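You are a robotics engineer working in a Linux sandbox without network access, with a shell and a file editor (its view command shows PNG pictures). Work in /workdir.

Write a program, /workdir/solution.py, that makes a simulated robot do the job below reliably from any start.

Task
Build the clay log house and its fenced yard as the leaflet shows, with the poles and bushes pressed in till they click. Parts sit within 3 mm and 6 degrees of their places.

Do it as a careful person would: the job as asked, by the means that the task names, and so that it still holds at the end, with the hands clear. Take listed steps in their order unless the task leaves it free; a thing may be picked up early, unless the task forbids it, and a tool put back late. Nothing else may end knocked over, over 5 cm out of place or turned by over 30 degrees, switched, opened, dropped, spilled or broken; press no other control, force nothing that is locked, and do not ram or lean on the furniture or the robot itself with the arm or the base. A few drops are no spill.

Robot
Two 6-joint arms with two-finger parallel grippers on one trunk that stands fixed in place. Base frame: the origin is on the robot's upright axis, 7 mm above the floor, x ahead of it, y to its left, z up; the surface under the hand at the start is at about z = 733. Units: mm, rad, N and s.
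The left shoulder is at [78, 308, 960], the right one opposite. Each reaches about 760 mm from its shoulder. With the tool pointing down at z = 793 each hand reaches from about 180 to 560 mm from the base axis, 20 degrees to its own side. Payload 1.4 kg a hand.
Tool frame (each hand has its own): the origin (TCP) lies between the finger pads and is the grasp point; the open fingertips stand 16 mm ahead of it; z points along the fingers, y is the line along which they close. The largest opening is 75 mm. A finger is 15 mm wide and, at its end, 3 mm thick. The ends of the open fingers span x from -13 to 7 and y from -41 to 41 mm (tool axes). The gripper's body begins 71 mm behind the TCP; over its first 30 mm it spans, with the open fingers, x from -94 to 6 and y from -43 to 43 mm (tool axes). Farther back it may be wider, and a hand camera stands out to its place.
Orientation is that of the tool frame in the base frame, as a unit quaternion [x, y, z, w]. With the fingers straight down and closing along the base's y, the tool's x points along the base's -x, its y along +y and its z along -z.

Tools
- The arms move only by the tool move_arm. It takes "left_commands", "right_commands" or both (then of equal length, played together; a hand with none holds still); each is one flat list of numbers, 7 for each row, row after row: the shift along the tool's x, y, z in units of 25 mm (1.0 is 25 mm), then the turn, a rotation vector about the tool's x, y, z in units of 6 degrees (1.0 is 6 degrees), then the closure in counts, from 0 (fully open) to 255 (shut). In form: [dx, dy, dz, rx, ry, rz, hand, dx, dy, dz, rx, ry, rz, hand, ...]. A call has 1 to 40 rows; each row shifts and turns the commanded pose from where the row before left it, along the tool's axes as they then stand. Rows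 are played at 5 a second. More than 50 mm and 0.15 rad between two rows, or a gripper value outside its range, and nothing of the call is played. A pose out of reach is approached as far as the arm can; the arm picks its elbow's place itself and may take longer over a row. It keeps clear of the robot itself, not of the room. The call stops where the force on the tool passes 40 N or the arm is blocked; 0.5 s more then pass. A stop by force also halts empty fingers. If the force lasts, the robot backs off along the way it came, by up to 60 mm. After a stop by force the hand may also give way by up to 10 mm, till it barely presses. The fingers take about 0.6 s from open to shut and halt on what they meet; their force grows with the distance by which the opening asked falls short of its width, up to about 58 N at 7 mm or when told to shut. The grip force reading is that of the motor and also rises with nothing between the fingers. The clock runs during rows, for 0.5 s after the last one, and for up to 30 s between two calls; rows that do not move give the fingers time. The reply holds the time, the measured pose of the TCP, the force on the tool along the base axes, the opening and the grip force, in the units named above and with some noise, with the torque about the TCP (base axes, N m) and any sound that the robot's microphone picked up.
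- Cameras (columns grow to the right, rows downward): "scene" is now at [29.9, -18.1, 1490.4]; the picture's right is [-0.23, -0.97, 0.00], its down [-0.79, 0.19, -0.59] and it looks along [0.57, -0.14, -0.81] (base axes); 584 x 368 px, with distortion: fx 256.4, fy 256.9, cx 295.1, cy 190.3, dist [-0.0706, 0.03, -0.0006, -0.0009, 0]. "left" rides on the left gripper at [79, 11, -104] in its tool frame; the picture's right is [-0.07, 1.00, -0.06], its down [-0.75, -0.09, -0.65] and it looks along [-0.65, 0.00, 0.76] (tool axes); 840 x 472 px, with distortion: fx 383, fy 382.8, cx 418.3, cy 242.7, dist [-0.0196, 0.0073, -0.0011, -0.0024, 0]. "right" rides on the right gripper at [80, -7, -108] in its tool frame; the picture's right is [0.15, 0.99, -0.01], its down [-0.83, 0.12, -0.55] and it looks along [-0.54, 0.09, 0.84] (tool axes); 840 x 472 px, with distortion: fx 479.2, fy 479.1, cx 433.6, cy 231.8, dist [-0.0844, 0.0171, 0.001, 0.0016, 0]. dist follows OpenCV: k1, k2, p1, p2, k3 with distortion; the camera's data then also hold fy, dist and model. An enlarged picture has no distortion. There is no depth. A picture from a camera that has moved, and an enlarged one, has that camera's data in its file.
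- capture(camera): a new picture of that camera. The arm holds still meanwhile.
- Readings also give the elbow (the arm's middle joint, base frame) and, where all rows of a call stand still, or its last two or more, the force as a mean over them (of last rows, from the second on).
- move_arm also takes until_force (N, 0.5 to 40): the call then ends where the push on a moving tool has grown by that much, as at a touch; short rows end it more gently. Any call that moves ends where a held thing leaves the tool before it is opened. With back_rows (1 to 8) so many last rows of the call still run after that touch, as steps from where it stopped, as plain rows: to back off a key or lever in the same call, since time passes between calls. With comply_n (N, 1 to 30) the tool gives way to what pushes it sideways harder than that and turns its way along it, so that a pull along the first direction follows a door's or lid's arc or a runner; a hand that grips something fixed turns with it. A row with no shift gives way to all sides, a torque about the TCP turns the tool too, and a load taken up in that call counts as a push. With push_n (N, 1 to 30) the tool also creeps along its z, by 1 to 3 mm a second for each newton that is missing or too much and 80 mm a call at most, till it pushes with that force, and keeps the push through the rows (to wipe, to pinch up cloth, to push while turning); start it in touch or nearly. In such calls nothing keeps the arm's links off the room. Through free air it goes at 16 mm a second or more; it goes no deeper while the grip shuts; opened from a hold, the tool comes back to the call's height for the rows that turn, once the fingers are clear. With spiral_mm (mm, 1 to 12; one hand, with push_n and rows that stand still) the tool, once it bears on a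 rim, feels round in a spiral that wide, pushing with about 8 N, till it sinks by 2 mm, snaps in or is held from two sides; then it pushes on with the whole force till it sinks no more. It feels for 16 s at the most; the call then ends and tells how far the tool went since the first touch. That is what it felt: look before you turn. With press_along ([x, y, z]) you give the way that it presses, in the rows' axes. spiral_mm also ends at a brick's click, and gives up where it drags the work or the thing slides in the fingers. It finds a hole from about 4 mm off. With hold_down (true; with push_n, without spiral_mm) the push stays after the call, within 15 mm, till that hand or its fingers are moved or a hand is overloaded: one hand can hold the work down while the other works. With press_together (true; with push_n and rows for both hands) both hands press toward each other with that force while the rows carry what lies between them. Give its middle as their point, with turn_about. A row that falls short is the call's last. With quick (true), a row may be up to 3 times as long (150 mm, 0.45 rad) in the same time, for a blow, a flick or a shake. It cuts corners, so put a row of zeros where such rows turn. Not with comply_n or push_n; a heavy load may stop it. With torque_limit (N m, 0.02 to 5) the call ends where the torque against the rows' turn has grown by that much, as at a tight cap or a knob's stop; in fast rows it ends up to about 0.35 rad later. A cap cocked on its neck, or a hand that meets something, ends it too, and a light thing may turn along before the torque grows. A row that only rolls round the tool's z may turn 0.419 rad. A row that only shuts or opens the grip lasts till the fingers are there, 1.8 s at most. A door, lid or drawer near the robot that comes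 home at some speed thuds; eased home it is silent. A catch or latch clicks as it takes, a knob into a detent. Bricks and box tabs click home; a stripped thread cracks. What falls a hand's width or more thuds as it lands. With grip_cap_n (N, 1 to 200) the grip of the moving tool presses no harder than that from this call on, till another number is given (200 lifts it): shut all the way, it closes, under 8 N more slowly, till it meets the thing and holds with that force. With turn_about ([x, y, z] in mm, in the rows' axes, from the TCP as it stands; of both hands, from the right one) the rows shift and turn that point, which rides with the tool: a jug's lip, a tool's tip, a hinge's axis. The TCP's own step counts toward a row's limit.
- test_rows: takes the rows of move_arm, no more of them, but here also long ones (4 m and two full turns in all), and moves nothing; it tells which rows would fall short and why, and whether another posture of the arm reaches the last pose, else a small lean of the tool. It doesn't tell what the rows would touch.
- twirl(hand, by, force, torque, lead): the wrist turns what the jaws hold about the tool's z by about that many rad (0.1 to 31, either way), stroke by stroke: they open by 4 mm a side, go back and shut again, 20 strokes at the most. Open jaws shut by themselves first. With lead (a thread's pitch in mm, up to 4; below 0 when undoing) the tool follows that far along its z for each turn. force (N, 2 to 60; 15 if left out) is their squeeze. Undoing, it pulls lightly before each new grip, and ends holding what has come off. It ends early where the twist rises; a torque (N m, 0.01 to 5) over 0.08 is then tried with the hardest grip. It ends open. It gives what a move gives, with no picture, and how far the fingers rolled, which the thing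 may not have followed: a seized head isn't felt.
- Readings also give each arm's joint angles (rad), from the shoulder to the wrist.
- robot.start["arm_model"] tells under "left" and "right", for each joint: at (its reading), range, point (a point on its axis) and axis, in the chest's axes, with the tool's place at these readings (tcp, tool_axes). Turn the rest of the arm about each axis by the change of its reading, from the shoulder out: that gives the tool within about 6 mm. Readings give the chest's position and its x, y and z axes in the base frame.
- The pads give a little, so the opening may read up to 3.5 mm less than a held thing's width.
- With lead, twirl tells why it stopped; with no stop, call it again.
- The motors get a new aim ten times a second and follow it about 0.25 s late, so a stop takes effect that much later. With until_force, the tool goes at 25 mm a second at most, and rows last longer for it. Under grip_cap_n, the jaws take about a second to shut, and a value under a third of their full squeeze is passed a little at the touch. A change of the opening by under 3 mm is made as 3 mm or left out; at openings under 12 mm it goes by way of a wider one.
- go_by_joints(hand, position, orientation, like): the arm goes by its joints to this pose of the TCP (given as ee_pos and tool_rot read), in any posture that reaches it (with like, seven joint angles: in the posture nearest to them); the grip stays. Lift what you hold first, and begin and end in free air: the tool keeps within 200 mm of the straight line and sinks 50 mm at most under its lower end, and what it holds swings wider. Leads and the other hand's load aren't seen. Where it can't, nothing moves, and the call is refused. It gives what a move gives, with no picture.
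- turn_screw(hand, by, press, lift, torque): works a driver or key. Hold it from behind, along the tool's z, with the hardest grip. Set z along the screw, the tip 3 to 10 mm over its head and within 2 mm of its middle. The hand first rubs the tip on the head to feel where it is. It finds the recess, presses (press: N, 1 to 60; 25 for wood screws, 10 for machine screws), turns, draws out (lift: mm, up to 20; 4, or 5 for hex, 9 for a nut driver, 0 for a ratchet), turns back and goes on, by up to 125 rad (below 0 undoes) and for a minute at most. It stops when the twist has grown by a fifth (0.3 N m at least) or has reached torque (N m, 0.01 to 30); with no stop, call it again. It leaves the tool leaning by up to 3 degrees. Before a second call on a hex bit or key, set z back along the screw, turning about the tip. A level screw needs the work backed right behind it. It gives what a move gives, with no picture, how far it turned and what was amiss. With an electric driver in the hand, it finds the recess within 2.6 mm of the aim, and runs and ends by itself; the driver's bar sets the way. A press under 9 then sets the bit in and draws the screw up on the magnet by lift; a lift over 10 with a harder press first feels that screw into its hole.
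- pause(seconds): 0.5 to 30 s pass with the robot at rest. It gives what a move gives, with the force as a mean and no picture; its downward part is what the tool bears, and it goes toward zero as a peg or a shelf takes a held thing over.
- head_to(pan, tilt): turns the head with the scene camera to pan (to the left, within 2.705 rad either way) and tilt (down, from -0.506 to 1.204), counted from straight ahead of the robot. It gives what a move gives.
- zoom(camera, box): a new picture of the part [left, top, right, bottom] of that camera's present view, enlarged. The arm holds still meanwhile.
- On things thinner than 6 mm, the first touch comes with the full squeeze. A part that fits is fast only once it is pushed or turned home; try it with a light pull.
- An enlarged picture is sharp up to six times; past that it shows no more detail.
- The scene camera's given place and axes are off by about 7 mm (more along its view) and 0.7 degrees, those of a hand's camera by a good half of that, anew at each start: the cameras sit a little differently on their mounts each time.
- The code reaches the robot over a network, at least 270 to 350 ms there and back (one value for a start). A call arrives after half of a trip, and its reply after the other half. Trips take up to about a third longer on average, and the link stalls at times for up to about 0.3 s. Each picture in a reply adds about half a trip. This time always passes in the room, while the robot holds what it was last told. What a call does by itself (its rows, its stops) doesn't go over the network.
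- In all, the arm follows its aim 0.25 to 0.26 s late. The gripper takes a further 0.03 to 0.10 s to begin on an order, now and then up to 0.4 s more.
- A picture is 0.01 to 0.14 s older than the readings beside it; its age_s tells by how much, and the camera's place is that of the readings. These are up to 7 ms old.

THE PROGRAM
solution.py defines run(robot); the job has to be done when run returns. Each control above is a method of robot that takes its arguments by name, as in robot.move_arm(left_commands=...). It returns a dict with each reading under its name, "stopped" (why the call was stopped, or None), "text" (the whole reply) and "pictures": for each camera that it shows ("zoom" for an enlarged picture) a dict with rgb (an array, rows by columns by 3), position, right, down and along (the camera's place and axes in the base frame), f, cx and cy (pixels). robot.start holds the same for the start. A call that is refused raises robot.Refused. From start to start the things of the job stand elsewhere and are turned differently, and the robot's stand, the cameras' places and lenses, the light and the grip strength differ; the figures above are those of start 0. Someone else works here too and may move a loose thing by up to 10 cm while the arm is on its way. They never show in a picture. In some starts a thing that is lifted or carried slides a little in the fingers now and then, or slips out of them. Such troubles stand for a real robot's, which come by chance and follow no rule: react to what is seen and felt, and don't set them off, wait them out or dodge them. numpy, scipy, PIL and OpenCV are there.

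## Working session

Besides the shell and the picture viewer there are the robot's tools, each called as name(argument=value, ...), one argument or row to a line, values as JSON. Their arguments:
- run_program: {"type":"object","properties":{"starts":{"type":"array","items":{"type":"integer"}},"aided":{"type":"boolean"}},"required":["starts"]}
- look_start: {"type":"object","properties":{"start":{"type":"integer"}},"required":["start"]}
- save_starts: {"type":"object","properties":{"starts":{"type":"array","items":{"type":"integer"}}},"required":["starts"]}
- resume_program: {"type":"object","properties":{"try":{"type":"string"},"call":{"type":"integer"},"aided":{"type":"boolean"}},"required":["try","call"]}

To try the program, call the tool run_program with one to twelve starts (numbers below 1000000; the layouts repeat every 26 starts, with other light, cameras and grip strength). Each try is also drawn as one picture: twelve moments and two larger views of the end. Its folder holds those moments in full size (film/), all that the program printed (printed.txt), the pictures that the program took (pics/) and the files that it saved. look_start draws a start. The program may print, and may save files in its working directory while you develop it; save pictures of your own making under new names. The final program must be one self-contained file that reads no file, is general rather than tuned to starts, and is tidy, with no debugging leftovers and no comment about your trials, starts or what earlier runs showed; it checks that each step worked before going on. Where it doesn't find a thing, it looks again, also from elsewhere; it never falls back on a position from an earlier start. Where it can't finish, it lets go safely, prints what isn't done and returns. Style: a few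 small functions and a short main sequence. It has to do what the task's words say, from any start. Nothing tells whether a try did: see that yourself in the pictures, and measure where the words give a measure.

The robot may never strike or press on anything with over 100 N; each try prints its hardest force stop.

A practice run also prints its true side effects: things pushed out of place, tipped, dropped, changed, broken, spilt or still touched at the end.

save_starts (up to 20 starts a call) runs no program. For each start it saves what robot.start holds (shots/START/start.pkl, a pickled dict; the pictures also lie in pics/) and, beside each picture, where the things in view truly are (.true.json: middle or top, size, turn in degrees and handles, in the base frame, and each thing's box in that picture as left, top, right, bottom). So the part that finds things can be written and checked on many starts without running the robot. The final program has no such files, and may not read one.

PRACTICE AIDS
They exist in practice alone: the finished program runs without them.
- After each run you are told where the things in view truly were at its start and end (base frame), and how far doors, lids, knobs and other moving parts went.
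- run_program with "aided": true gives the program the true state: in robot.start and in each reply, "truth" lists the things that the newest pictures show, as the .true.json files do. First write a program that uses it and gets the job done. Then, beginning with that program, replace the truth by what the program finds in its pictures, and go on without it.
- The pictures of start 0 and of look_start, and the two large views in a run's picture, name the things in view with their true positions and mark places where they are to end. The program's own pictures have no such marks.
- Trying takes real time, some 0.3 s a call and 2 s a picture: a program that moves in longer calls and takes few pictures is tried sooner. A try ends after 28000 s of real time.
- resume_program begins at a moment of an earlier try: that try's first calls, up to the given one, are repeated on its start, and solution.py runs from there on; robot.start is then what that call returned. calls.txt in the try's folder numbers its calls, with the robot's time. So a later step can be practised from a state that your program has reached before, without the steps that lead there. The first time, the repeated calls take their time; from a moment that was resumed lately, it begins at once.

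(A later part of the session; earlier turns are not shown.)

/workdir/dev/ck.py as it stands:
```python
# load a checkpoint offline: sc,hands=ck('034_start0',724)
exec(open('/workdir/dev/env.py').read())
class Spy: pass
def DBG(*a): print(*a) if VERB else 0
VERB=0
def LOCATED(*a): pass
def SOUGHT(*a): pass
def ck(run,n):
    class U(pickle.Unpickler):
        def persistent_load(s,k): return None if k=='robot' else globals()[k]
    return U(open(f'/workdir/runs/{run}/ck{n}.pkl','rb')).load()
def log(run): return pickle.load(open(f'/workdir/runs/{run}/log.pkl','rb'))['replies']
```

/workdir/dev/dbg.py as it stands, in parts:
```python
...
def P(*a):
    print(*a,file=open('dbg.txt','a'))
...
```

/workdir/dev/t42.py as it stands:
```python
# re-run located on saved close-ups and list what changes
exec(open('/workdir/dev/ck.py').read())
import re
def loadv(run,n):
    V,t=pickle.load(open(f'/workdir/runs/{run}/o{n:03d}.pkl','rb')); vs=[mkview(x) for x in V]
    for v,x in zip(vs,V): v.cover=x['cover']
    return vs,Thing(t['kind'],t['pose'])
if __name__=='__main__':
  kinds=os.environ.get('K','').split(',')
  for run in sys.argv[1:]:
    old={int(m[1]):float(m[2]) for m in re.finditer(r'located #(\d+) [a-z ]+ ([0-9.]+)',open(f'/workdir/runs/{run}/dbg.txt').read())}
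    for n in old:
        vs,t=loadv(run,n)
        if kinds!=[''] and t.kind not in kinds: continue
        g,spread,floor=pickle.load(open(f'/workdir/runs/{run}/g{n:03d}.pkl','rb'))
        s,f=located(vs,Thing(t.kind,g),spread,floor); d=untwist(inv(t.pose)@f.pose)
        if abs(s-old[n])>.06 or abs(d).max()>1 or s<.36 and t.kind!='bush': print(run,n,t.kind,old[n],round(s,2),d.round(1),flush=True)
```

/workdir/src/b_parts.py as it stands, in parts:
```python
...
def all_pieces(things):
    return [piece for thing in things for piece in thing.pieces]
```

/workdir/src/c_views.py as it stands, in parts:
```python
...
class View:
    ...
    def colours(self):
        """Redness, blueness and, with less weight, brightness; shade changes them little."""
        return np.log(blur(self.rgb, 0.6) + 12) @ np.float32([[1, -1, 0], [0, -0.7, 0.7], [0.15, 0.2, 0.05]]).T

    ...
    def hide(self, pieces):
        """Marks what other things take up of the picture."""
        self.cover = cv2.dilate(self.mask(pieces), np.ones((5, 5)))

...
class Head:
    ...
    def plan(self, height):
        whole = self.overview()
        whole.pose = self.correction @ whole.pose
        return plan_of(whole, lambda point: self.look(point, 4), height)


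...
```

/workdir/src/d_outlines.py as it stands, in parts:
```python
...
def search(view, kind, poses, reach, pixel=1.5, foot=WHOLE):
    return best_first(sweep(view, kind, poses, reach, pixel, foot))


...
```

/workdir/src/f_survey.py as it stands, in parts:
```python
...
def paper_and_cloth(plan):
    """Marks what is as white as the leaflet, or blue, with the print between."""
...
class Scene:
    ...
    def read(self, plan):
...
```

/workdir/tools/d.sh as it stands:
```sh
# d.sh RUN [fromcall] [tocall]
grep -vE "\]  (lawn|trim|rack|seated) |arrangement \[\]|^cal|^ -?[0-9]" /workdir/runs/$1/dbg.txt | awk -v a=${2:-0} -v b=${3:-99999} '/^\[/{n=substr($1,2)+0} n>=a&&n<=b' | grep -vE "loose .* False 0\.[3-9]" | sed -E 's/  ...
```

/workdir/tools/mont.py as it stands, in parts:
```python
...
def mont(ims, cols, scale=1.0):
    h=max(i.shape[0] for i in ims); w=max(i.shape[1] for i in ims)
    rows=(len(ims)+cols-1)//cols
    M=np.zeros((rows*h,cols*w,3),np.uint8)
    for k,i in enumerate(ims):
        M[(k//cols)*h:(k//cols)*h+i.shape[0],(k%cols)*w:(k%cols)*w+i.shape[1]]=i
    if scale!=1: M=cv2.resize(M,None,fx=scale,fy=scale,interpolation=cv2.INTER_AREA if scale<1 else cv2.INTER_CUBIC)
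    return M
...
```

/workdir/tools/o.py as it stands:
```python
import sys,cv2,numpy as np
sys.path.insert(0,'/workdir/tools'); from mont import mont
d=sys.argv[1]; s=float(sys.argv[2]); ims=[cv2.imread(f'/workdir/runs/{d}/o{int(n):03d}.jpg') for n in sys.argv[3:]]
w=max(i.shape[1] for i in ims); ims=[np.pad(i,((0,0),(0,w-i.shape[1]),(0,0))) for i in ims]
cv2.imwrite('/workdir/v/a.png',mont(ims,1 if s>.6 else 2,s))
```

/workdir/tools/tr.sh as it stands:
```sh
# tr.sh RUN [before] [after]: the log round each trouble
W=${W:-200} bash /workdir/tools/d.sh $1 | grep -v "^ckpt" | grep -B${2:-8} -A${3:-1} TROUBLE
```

```bash
cd /workdir; for r in 33 34 40 44; do echo "== $r"; W=210 tools/tr.sh 042_start$r 6 4 | grep -v "seated\|ckpt" | head -48; done
```

```text
== 33
[261] located #12 door 0.58 [-0.4 -0.3 1 -0.1 -0.5 0.1] 0.58 0.31 0.56 0.40 true[0.3 -0.4 0.4] yaw 1 tilt 15/14
[265] landed [0.1 -0.3 -4.4 0.1 0.1 0.3] [-1.2, -1.0, 3.8]
[267] pushed 5 [-0.6 2 -0 0.1 0.1 -0 ] [-0.1, -0.6, 6.3] []
[273] located #13 door 0.63 [-0.5 0.1 -0.5 -0 -0 0.6] 0.63 0.59 0.60 0.60 true[0.1 -0.2 0.5] yaw -1 tilt 0/0
[273] ===== doorway wall
[278] located #14 doorway wall 0.74 [2.2 3.4 -1.9 -3.3 -0.1 -0.7] 0.07 0.74 0.76 0.76 true[-2.8 -2.4 1.9] yaw 0 tilt 0/4
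[284] TROUBLE Trouble('stopped in row 1 (left hand): the force on the tool passed its limit at 40 N (the readings are from after the stop); the commanded pose is now the measured one') heed < play < set_jaws < 
[293] sought #15 doorway wall 0.71 [421 297.7 749.3 -2.8 -4.1 93.6] true[-2.6 -0.9 4.3] yaw 1 tilt 0/4
[308] surveyed; missing [] wall [468 -13.9]
[312] located #16 doorway wall 0.74 [-0.3 3 1.6 2.6 0.6 -0.2] 0.76 0.76 0.76 0.76 true[-2.6 -3 2.9] yaw 1 tilt 0/2
[316] gripped [-1.4 -0.7 -1.5 0.1 0.4 -0.1] 9.9
--
[767] gripped [0.7 0.2 -0.7 0 -0.1 0 ] 9.9
[768] ===== pass left [430 0 970 6.6 -49.8 -157.9]
[775] located #54 window wall 0.59 [-2.1 1 1.5 0.4 -0.3 0.9] 0.58 0.59 0.59 0.58 true[0.2 -0.3 0.6] yaw -0 tilt 34/35
[782] gripped [2.2 -1.3 1.5 0 -0.3 -0.5] 25.9
[787] ===== pass right [430 0 970 21 -36.5 -115.6]
[791] located #55 window wall 0.33 [-4.1 -5.5 -1.4 -2.7 -0.3 -1.7] 0.05 0.09 0.34 0.20 true[-2.9 0.3 3.1] yaw 2 tilt 33/32
[791] TROUBLE Lost('the window wall is not where it was') examine < hand_over < onward_hold < place_part | 
[809] surveyed; missing [] wall [468 -13.9]
[809] ===== pass right [430 0 970 21 -36.5 -115.6]
[814] located #56 window wall 0.75 [-7.4 -2.5 -2.6 -1.9 0.2 -1.1] 0.63 0.77 0.77 0.77 true[1.2 0.2 2.5] yaw 1 tilt 33/33
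[819] gripped [-0.3 0.3 -1.6 -0 0.4 0.1] 9.9
== 34
[467] pushed 26 [-0.8 2.5 -4 0.6 0.7 0.2] [-0.2, -0.7, 24.8] ['heard: snap']
[471] ===== bush
[477] located #33 bush 0.6 [9.4 5 8.4 44.5 -84.8 0 ] 0.48 0.44 
[487] gripped [1 1 0.2 0.4 -0.1 0.1] 21.4
[488] fetched bush right 4.63
[492] located #34 bush 0.6 [-0.4 1.4 -1.7 7.9 -0.9 -0 ] 0.47 
[493] TROUBLE Trouble('the bush has slid too far in the fingers') measure < insert < _dropping < place_part | 
[510] surveyed; missing [] wall [566 -11.7]
[510] fetched bush right 5.47
[523] located #35 bush 0.6 [-0.6 -2.4 -0 17.4 -3.3 -0 ] 0.57 0.47 
[528] gripped [1.2 -0 -0.8 0.1 -0.1 -0.3] 21.1
== 40
 0.24] res [2.22 2.33 2.45 3.14]
[64] surveyed; missing [] wall [530 4.1]
[64] arrangement [('lawn', array([-213., 24.])), ('wall rack', array([-130, 0]))]
[64] ===== drag lawn [-212.9 24.2] left dowel [-96.3 11 ]
[71] gripped [0.8 1 1.2 -0.2 -0.1 0.1] 0.0
[71] TROUBLE Lost('the fingers miss the dowel') grasp < drag < bring_near | 
[90] surveyed; missing [] wall [530 4.1]
[90] arrangement [('lawn', array([-130., 31.])), ('wall rack', array([-130, 0]))]
[90] ===== drag lawn [-130.1 31 ] left dowel [-72.3 17.2]
[95] gripped [-0.4 -0.4 -0.4 -0 0 -0 ] 3.6
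== 44
[87] ===== drag lawn [-28 -4.9] right dowel [-28 -4.9]
[93] gripped [-2.1 -0.6 -0.9 -0.2 0.5 0.2] 3.6
[96] hauled [-28 -4.9] [-31.7 -6.5 -0.5 0.3 1.3 0.1] [8.2, 0.7, 1.4]
[102] arrangement [('wall rack', array([-90, 0]))]
[102] ===== aside doorway wall
[106] located #1 doorway wall 0.33 [-1.6 -10.9 -11.9 -1.6 0.2 -0.6] 0.27 0.25 0.14 0.46 true[-4 1.7 0.5] yaw 0 tilt 0/1
[106] TROUBLE Lost('the doorway wall is not where it was') examine < fetch < clear_lanes < bring_near | 
[111] sought #2 doorway wall 0.56 [524.5 488.2 742.2 45 -1.5 -7 ] true[1.4 -8.8 7.3] yaw -0 tilt 0/45
[126] surveyed; missing [] wall [586 -2.7]
[126] arrangement [('wall rack', array([-90, 0]))]
[126] ===== aside doorway wall
--
[521] gripped [-2.7 -1.2 -3.2 -0.2 0.4 -0.1] 21.4
[522] fetched bush right 4.3
[526] located #35 bush 0.6 [-0.9 -0.8 -0.4 -3.2 1.3 -0 ] 0.41 
[531] landed [0.6 -0.5 -7.1 -0.2 0.2 -0.2] [-0.1, -1.5, 5.6]
[532] pushed 10 [-1.5 2.8 -2.3 0.1 0.7 0 ] [-0.3, 0.6, 6.5] ['heard: snap']
[536] ===== bush
[536] TROUBLE Lost('no bush is in sight') next_move < <lambda> < fetch < place_part | 
[551] loose bush False 0.04 [594.3 -155.2 751.6]
[551] loose bush True 0.03 [265.4 -32.4 755.6]
[551] surveyed; missing ['bush'] wall [586 -2.7]
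[558] loose bush True 0.09 [425.6 -230.4 753.3]
[568] loose bush True 0.22 [302.7 10.1 753.4]
[574] located #36 bush 0.6 [11.1 7 7.4 2.2 -51.1 0 ] 0.49 0.44 
[574] TROUBLE Stuck('no bush can be brought to its place') next_move < <lambda> < fetch < place_part | 
[579] sought #37 bush 0 [307.6 8.2 756 1.9 -0.1 -0.9] 
[581] sought #38 bush 0 [307.6 8.2 756 1.9 -0.1 -0.9] 
[596] surveyed; missing [] wall [586 -2.7]
[600] located #39 bush 0.6 [-3.5 1.6 -5.8 11.1 -0.9 0 ] 0.54 0.44 
```

View /workdir/runs/042_start33/film.png

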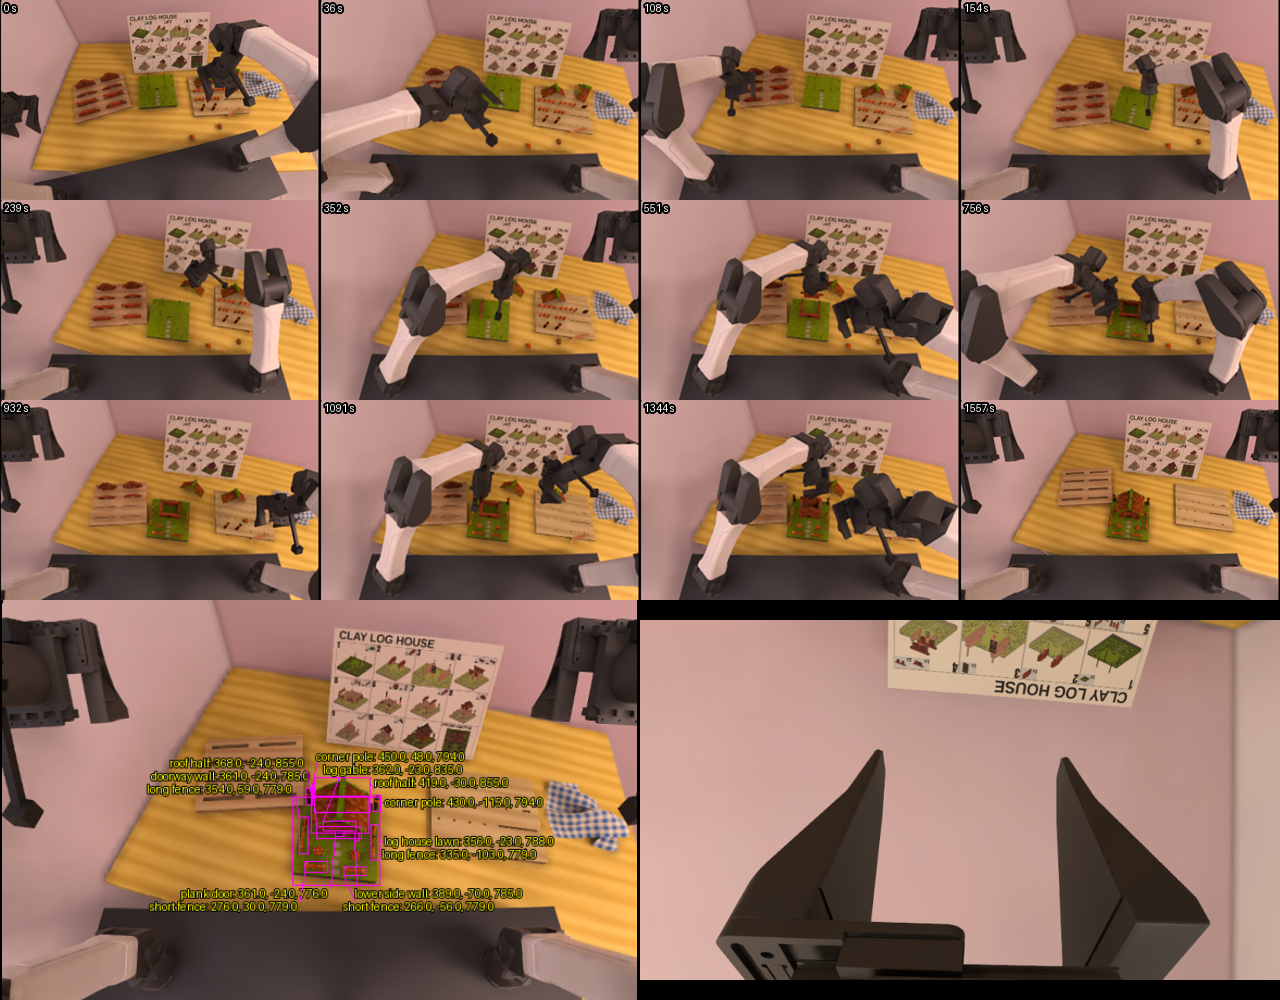

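```bash
cd /workdir && cat > dev/t58.py <<'E'
exec(open('/workdir/dev/ck.py').read())
run,a,b=sys.argv[1],int(sys.argv[2]),int(sys.argv[3]); L=log(run); off=int(sys.argv[4]) if sys.argv[4:] else 0
for i in range(a-1-off,b-off):
    n,kw,r=L[i]
    if n=='zoom': print(i+1+off,n,kw['camera']); continue
    h=kw.get('hand') or ('left' if 'left_commands' in kw else 'right')
    rows=np.reshape(kw.get(h+'_commands',[]),(-1,7))
    print(i+1+off,n,h,len(rows),(rows[:,:3].sum(0)*25).round(1),rows[-1:,6],'pos',r[h+'_ee_pos'],'F',r[h+'_wrist_force'],'w',r[h+'_grip_width'],r['stopped'] or '',[l for l in r['text'].split('\n') if 'heard' in l] or '')
E
python3 dev/t58.py 042_start33 276 288; grep -n "lawn left\|lawn right" runs/042_start40/dbg.txt | head -2; grep -n "loose bush\|surveyed\|aside\|drag" runs/042_start44/dbg.txt | head -40; W=170 tools/d.sh 042_start44 126 175 | grep -v "seated\|loose"; W=170 tools/d.sh 042_start44 596 660 | grep -v "seated\|loose"
```

```text
276 zoom left
277 go_by_joints left 0 [0. 0. 0.] [] pos [418.5, 271.3, 842.7] F [-0.2, 1.0, 0.1] w 74.5  
278 zoom left
279 move_arm left 4 [ 1.8  7.4 25.1] [163.] pos [411.6, 272.8, 815.0] F [2.1, 0.2, 0.8] w 26.8  
280 move_arm left 3 [ 5.5  3.9 31.9] [163.] pos [409.6, 273.8, 789.2] F [-2.4, 0.4, 1.0] w 26.8  
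281 move_arm left 1 [ 2.  -5.8 -0.6] [163.] pos [410.5, 273.3, 785.1] F [-2.3, 1.1, 0.1] w 26.8  
282 move_arm left 1 [ -1.1  -8.2 -11.6] [163.] pos [413.9, 272.3, 786.7] F [0.0, 0.6, -1.3] w 26.8  
283 move_arm left 1 [-3.7 -1.7 -1.1] [163.] pos [417.7, 274.1, 790.6] F [0.6, -0.3, -0.2] w 26.8  
284 move_arm left 1 [-0. -0.  0.] [255.] pos [414.9, 273.4, 790.5] F [0.1, 0.0, 0.9] w 9.8 stopped in row 1 (left hand): the force on the tool passed its limit at 40 N (the readings are from after the stop); the commanded pose is now the measured one 
285 move_arm left 1 [0. 0. 0.] [255.] pos [415.6, 273.3, 791.0] F [0.8, -0.2, 1.0] w 9.8  
286 move_arm left 1 [0. 0. 0.] [174.] pos [415.6, 273.7, 791.0] F [1.8, 0.2, -0.5] w 23.7  
287 move_arm left 6 [ -9.8  -7.1 -55.1] [174.] pos [413.7, 274.1, 838.0] F [-0.5, -0.4, -3.0] w 23.7  
288 move_arm left 1 [0. 0. 0.] [0.] pos [414.3, 274.0, 839.3] F [-1.2, 0.9, -1.1] w 74.5  
27:[66 99s]  lawn left None
54:[92 144s]  lawn left [ 0.6 -0.9  0.6 -0.3 -0.3 -0.1]
21:[64 74s]  loose bush False 0.52 [ 288.7 -252.4  750.8]
22:[64 74s]  loose bush False 0.49 [ 358.1 -216.8  756.1]
23:[64 74s] surveyed; missing [] wall [586.   -2.7]
26:[64 74s] ===== drag lawn [-190.7  -42. ] left dowel [-190.7  -42. ]
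31:[87 141s] ===== drag lawn [-28.   -4.9] right dowel [-28.   -4.9]
36:[102 165s] ===== aside doorway wall
58:[126 202s]  loose bush False 0.52 [ 288.7 -252.4  750.7]
59:[126 202s]  loose bush False 0.48 [ 358.2 -216.9  755.9]
60:[126 202s] surveyed; missing [] wall [586.   -2.7]
62:[126 202s] ===== aside doorway wall
65:[146 256s] ===== drag wall rack [-90   0] left lower side wall [-90.   0.]
89:[180 283s]  loose bush False 0.46 [ 358.6 -217.   755. ]
90:[180 283s]  loose bush False 0.03 [ 449.8 -114.9  752.2]
91:[180 283s]  loose bush True 0.04 [266.1 -32.6 755. ]
92:[180 283s] surveyed; missing ['bush'] wall [586.   -2.7]
257:[551 808s]  loose bush False 0.04 [ 594.3 -155.2  751.6]
258:[551 808s]  loose bush True 0.03 [265.4 -32.4 755.6]
259:[551 808s] surveyed; missing ['bush'] wall [586.   -2.7]
260:[558 834s]  loose bush True 0.09 [ 425.6 -230.4  753.3]
261:[568 841s]  loose bush True 0.22 [302.7  10.1 753.4]
277:[596 866s]  loose bush False 0.52 [ 288.6 -252.4  750.9]
278:[596 866s] surveyed; missing [] wall [586.   -2.7]
[126] surveyed; missing [] wall [586 -2.7]
[126] arrangement [('wall rack', array([-90, 0]))]
[126] ===== aside doorway wall
[132] located #3 doorway wall 0.4 [-1.3 1.1 2.4 -0.1 0.3 -0 ] 0.39 0.40 0.39 0.40 true[2.6 -9.9 4.9] yaw -1 tilt 0/45
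[138] gripped [0.2 0.3 0.2 0.3 0.2 -0.1] 9.9
[146] ===== drag wall rack [-90 0] left lower side wall [-90 0.]
[150] located #4 lower side wall 0.76 [0.4 3.6 -0.1 -0.9 -0.3 -0.4] 0.45 0.76 0.76 0.76 true[-0.1 -3.4 0.1] yaw 0 tilt 0/1
[155] gripped [-0.8 -1 -1.5 -0 0.2 -0.1] 9.9
[160] hauled [-90 0.] [-91 0.5 -1.2 0 0.7 -0.8] [2.4, 1.6, 0.1]
[596] surveyed; missing [] wall [586 -2.7]
[600] located #39 bush 0.6 [-3.5 1.6 -5.8 11.1 -0.9 0 ] 0.54 0.44 
[605] gripped [-1.7 -0.4 -0.1 -0.1 0.3 -0 ] 22.1
[606] fetched bush right 5.5
[610] located #40 bush 0.6 [0.6 0.7 -0.7 -0.2 1.4 0 ] 0.34 
[615] landed [-5.1 4.9 -1.1 1.1 1.3 0.1] [-0.6, -0.6, 5.9]
[618] landed [1.7 -0.8 -6.7 0.5 0.4 -0 ] [-0.3, 0.4, 2.6]
[619] pushed 10 [-2.1 3.1 -1.3 0.9 0.6 -0 ] [-0.1, -0.7, 11.1] []
[620] pushed 18 [-4 5.9 -3.2 1.4 0.8 -0 ] [0.5, -0.1, 17.5] []
[621] pushed 26 [-5.1 8.6 -5.3 1.7 1.2 0.1] [0.6, 2.6, 19.6] ['heard: snap']
ckpt 625
[625] ===== pole
[630] located #41 pole 0.59 [1.4 -0.8 -2.7 -0.1 -0.2 -10.3] 0.43 0.64 0.64 0.64 
[634] gripped [-0.7 -0.8 -0.6 -0.2 0.1 -0.1] 11.1
[635] fetched pole right 0.48
[641] located #42 pole 0.66 [-0.7 -1 -0.3 -0.5 -0.1 -0 ] 0.66 0.65 0.66 0.66 
[645] landed [1.2 -0.5 -6.1 -0.2 0.1 -0.2] [0.2, 1.1, 3.1]
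[646] pushed 10 [-1.8 -1.4 -1.2 -0 0.2 0.1] [-2.1, -3.1, 10.3] []
[647] pushed 18 [-2.7 -3 -3.7 -0.7 0.2 0.4] [-0.1, 0.1, 16.7] ['heard: snap']
ckpt 651
[651] ===== pole
[656] located #43 pole 0.58 [2.9 -1.8 -4.4 -0.4 -0.8 -3.7] 0.41 0.59 0.61 0.62 
[660] gripped [-0.8 -0.9 -0.5 -0.1 0.1 -0.1] 11.1
```

View /workdir/runs/042_start44/film.png

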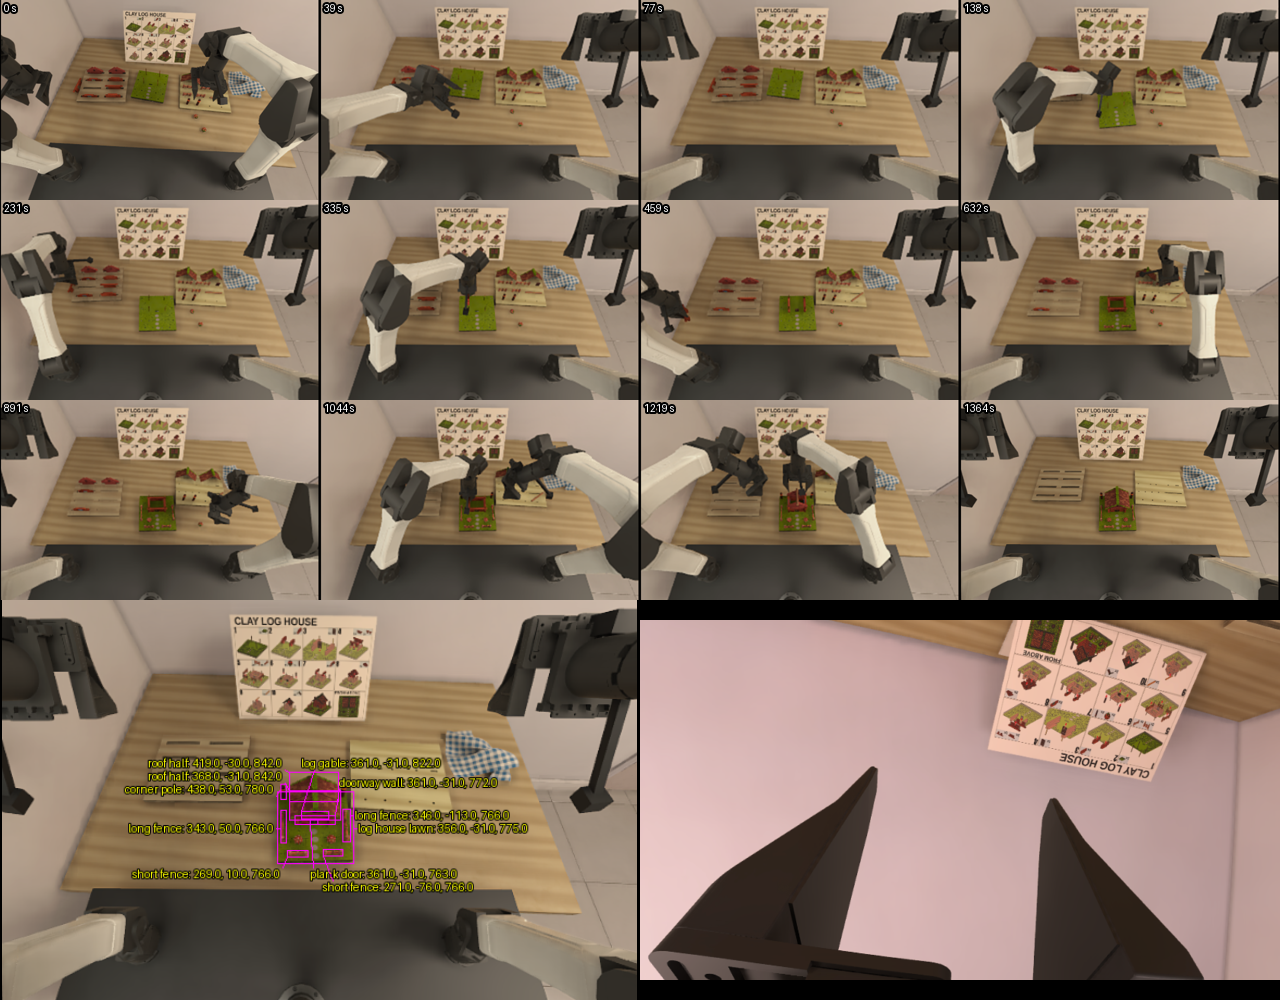

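```bash
cd /workdir && grep -h -A1 "drag lawn" runs/03[4-9]*/dbg.txt runs/04*/dbg.txt | grep " lawn [lr]" | awk '{print ($5=="None")}' | sort | uniq -c; cat > dev/t59.py <<'E'
exec(open('/workdir/dev/ck.py').read())
ims=[]
for a in sys.argv[1:]:
    run,n=a.split(':'); sc,h=ck(run,int(n)); im=np.ascontiguousarray(bgr(sc.plan.rgb))
    if os.environ.get('NEW'): sc.plan.hide(all_pieces(sc.house+sc.racks)); sc.paper=paper_and_cloth(sc.plan)
    for m,c in ((sc.paper,(255,0,255)),(sc.table,(255,255,0))): im[cv2.morphologyEx(m,cv2.MORPH_GRADIENT,np.ones((3,3)))>0]=c
    ims.append(im)
cv2.imwrite('/workdir/v/a.png',mont(ims,int(os.environ.get('C',1)),float(os.environ.get('S',.8))))
E
ls runs/042_start44/ck*.pkl | tr '\n' ' ' | sed 's/runs.042_start44.//g'; python3 dev/t59.py 042_start44:180; cp v/a.png v/b.png; python3 tools/o.py 042_start44 0.7 1 2 3
```

```text
     50 0
      8 1
ck106.pkl ck180.pkl ck213.pkl ck241.pkl ck272.pkl ck300.pkl ck334.pkl ck368.pkl ck397.pkl ck431.pkl ck463.pkl ck536.pkl ck574.pkl ck625.pkl ck64.pkl ck651.pkl ck677.pkl ck712.pkl ck738.pkl ck770.pkl ck803.pkl ck831.pkl ck877.pkl ck917.pkl 
```

View /workdir/v/b.png

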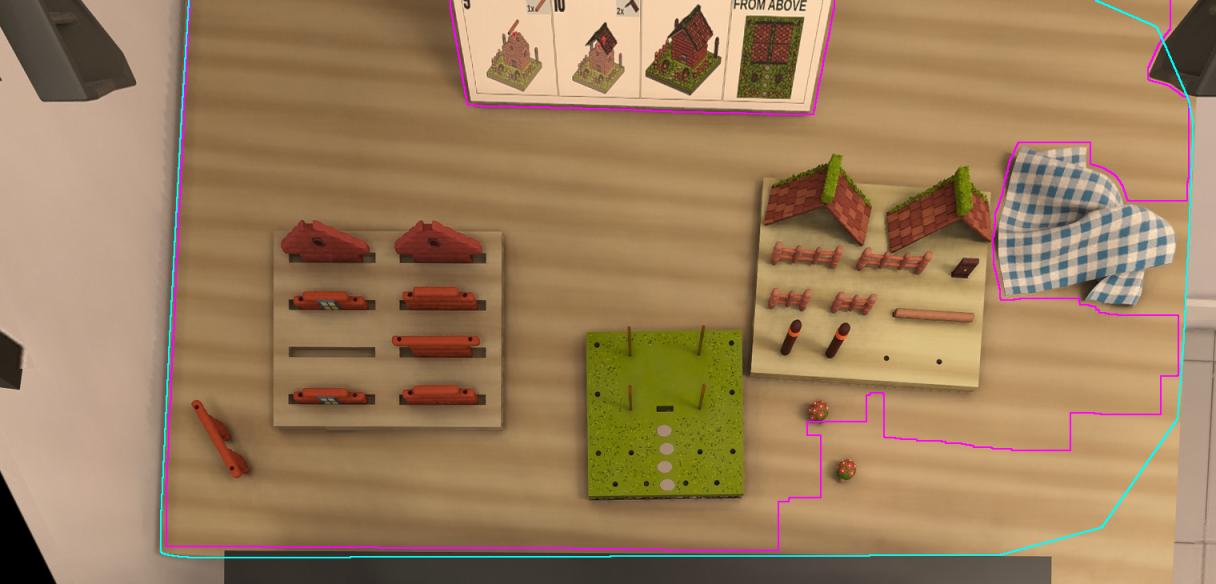

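View /workdir/v/a.png

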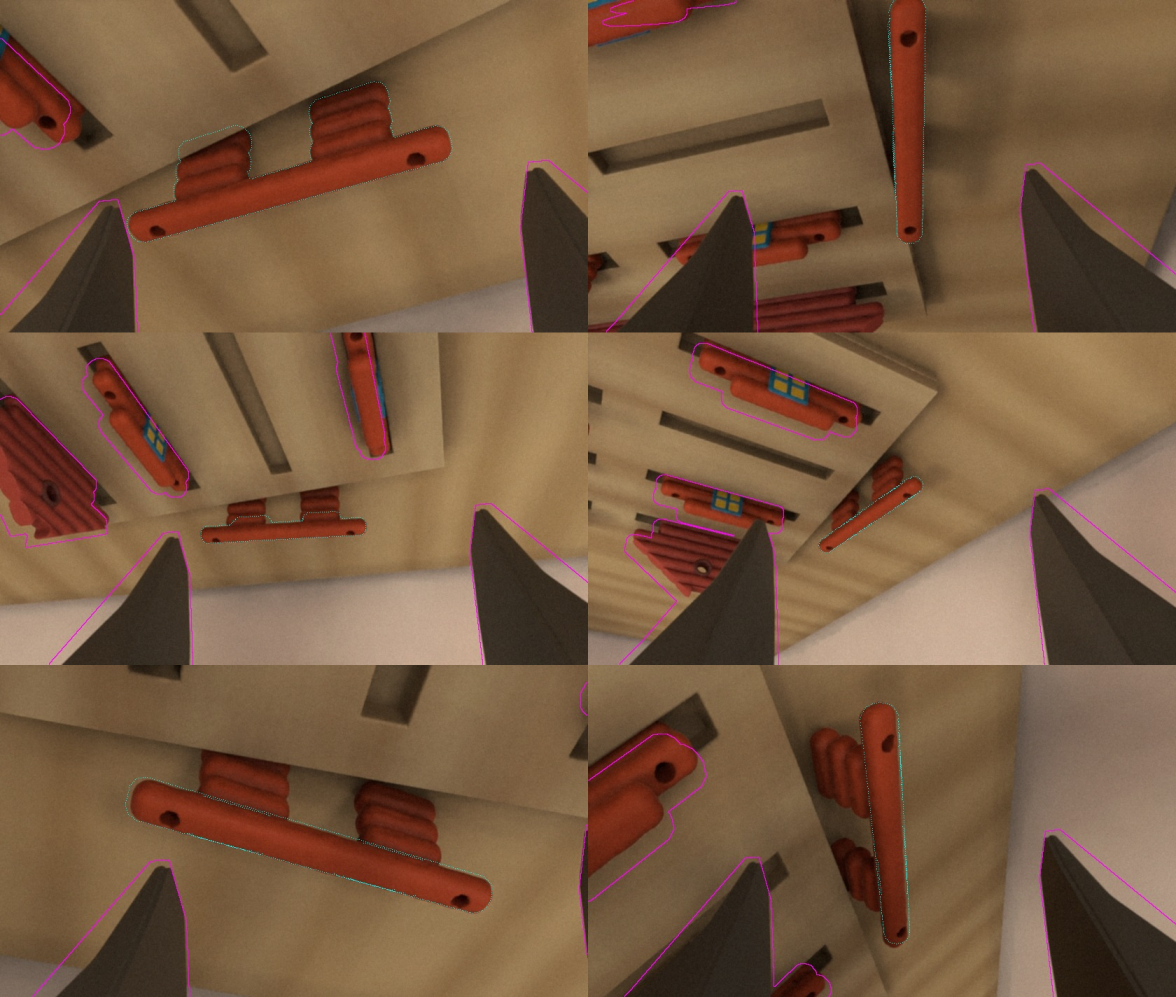

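```bash
cd /workdir && python3 dev/t45.py 042_start44:2; cat > dev/t60.py <<'E'
exec(open('/workdir/dev/ck.py').read())
import glob,re
seen=set(); P=[]
for run in sorted(os.listdir('/workdir/runs'))[::-1]:
    st=run.split('_')[-1]
    if run[:3]<'026' or st in seen: continue
    ns=sorted(int(re.search(r'ck(\d+)',f)[1]) for f in glob.glob(f'/workdir/runs/{run}/ck*.pkl'))
    if len(ns)<3 or ns[0]>120: continue
    try: sc,hands=ck(run,ns[2])
    except Exception as e: continue
    seen.add(st); plan=sc.plan; plan.hide(all_pieces(sc.house+sc.racks)); P.append(f'{run}:{ns[2]}')
    far = plan.rgb[:230, 400:1200, 2]
    white = np.median(plan.colours[:230, 400:1200][far >= np.percentile(far, 85)], 0)
    away=cv2.distanceTransform(1 - plan.cover, cv2.DIST_L2, 3); t=plan.colours[abs(away-40)<30]
    print(run,'white',white,'table-white',np.median(t,0)-white, 'paper near boards',(sc.paper[abs(away-40)<30]).mean().round(2))
open('/tmp/plans.txt','w').write(' '.join(P))
E
python3 dev/t60.py; C=5 S=0.25 python3 dev/t59.py $(cat /tmp/plans.txt)
```

```text
042_start44:2 doorway wall 0.34 0.54 0.49 0.56 -0.20 0.43 -0.19 0.23 0.23 0.19 0.43 -0.12 -0.08 [524.5  473.82 756.4 ] [-0.07 -0.7   0.71] 23s
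042_start44 white [ 0.15 -0.13  2.17] table-white [ 0.06 -0.12 -0.19] paper near boards 0.09
042_start42 white [ 0.16 -0.08  2.14] table-white [ 0.13 -0.27 -0.15] paper near boards 0.02
042_start41 white [ 0.13 -0.16  2.12] table-white [ 0.07 -0.46 -0.08] paper near boards 0.07
042_start40 white [ 0.13 -0.05  2.13] table-white [ 0.23 -0.01 -0.1 ] paper near boards 0.05
042_start38 white [ 0.12 -0.12  2.16] table-white [ 0.11 -0.18 -0.16] paper near boards 0.05
042_start34 white [ 0.07 -0.16  2.12] table-white [ 0.16 -0.19 -0.1 ] paper near boards 0.08
042_start33 white [ 0.24 -0.09  2.09] table-white [ 0.11 -0.45 -0.08] paper near boards 0.06
042_start32 white [ 0.19 -0.07  2.1 ] table-white [ 0.2  -0.09 -0.11] paper near boards 0.05
039_start43 white [ 0.09 -0.14  2.12] table-white [ 0.13 -0.08 -0.1 ] paper near boards 0.03
039_start39 white [ 0.08 -0.14  2.16] table-white [ 0.14 -0.05 -0.19] paper near boards 0.12
039_start35 white [ 0.05 -0.13  2.14] table-white [ 0.12 -0.28 -0.13] paper near boards 0.07
039_start31 white [ 0.1  -0.1   2.16] table-white [ 0.07 -0.24 -0.13] paper near boards 0.08
039_start28 white [ 0.04 -0.09  2.16] table-white [ 0.16 -0.2  -0.19] paper near boards 0.08
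039_start27 white [ 0.15 -0.09  2.13] table-white [ 0.17 -0.05 -0.21] paper near boards 0.02
038_start30 white [ 0.11 -0.12  2.14] table-white [ 0.19 -0.   -0.12] paper near boards 0.03
038_start29 white [ 0.11 -0.12  2.07] table-white [ 0.11 -0.15 -0.06] paper near boards 0.07
038_start26 white [ 0.14 -0.15  2.12] table-white [ 0.3  -0.05 -0.18] paper near boards 0.07
038_start19 white [ 0.1  -0.1   2.13] table-white [ 0.14 -0.38 -0.16] paper near boards 0.01
038_start18 white [ 0.23 -0.08  2.14] table-white [ 0.05 -0.34 -0.16] paper near boards 0.05
038_start17 white [ 0.16 -0.14  2.09] table-white [ 0.24 -0.1  -0.08] paper near boards 0.03
037_start37 white [ 0.15 -0.11  2.17] table-white [ 0.15 -0.06 -0.13] paper near boards 0.1
037_start36 white [ 0.05 -0.17  2.08] table-white [ 0.14 -0.11 -0.11] paper near boards 0.06
037_start16 white [ 0.17 -0.14  2.12] table-white [ 0.27  0.   -0.14] paper near boards 0.02
037_start15 white [ 0.2  -0.1   2.13] table-white [ 0.15 -0.   -0.15] paper near boards 0.06
037_start14 white [ 0.17 -0.15  2.16] table-white [ 0.06 -0.27 -0.11] paper near boards 0.04
037_start12 white [ 0.1  -0.09  2.17] table-white [ 0.09 -0.29 -0.11] paper near boards 0.05
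035_start9 white [ 0.14 -0.11  2.12] table-white [ 0.1  -0.57 -0.11] paper near boards 0.05
035_start8 white [ 0.07 -0.1   2.16] table-white [ 0.09 -0.24 -0.13] paper near boards 0.06
035_start7 white [ 0.06 -0.17  2.11] table-white [ 0.09 -0.2  -0.15] paper near boards 0.08
035_start6 white [ 0.12 -0.16  2.12] table-white [ 0.06 -0.24 -0.09] paper near boards 0.05
035_start11 white [ 0.12 -0.1   2.11] table-white [ 0.28 -0.13 -0.14] paper near boards 0.11
035_start10 white [ 0.1  -0.09  2.11] table-white [ 0.17 -0.02 -0.07] paper near boards 0.06
034_start4 white [ 0.16 -0.16  2.12] table-white [ 0.14  0.01 -0.07] paper near boards 0.04
034_start13 white [ 0.22 -0.07  2.11] table-white [ 0.24 -0.15 -0.1 ] paper near boards 0.1
034_start0 white [ 0.11 -0.13  2.16] table-white [ 0.07 -0.5  -0.14] paper near boards 0.07
033_start5 white [ 0.15 -0.15  2.1 ] table-white [ 0.15  0.02 -0.09] paper near boards 0.08
033_start3 white [ 0.17 -0.16  2.16] table-white [ 0.3 -0.2 -0.2] paper near boards 0.07
033_start2 white [ 0.22 -0.08  2.17] table-white [ 0.02 -0.27 -0.08] paper near boards 0.08
030_start1 white [ 0.22 -0.1   2.14] table-white [ 0.21 -0.03 -0.14] paper near boards 0.02
```

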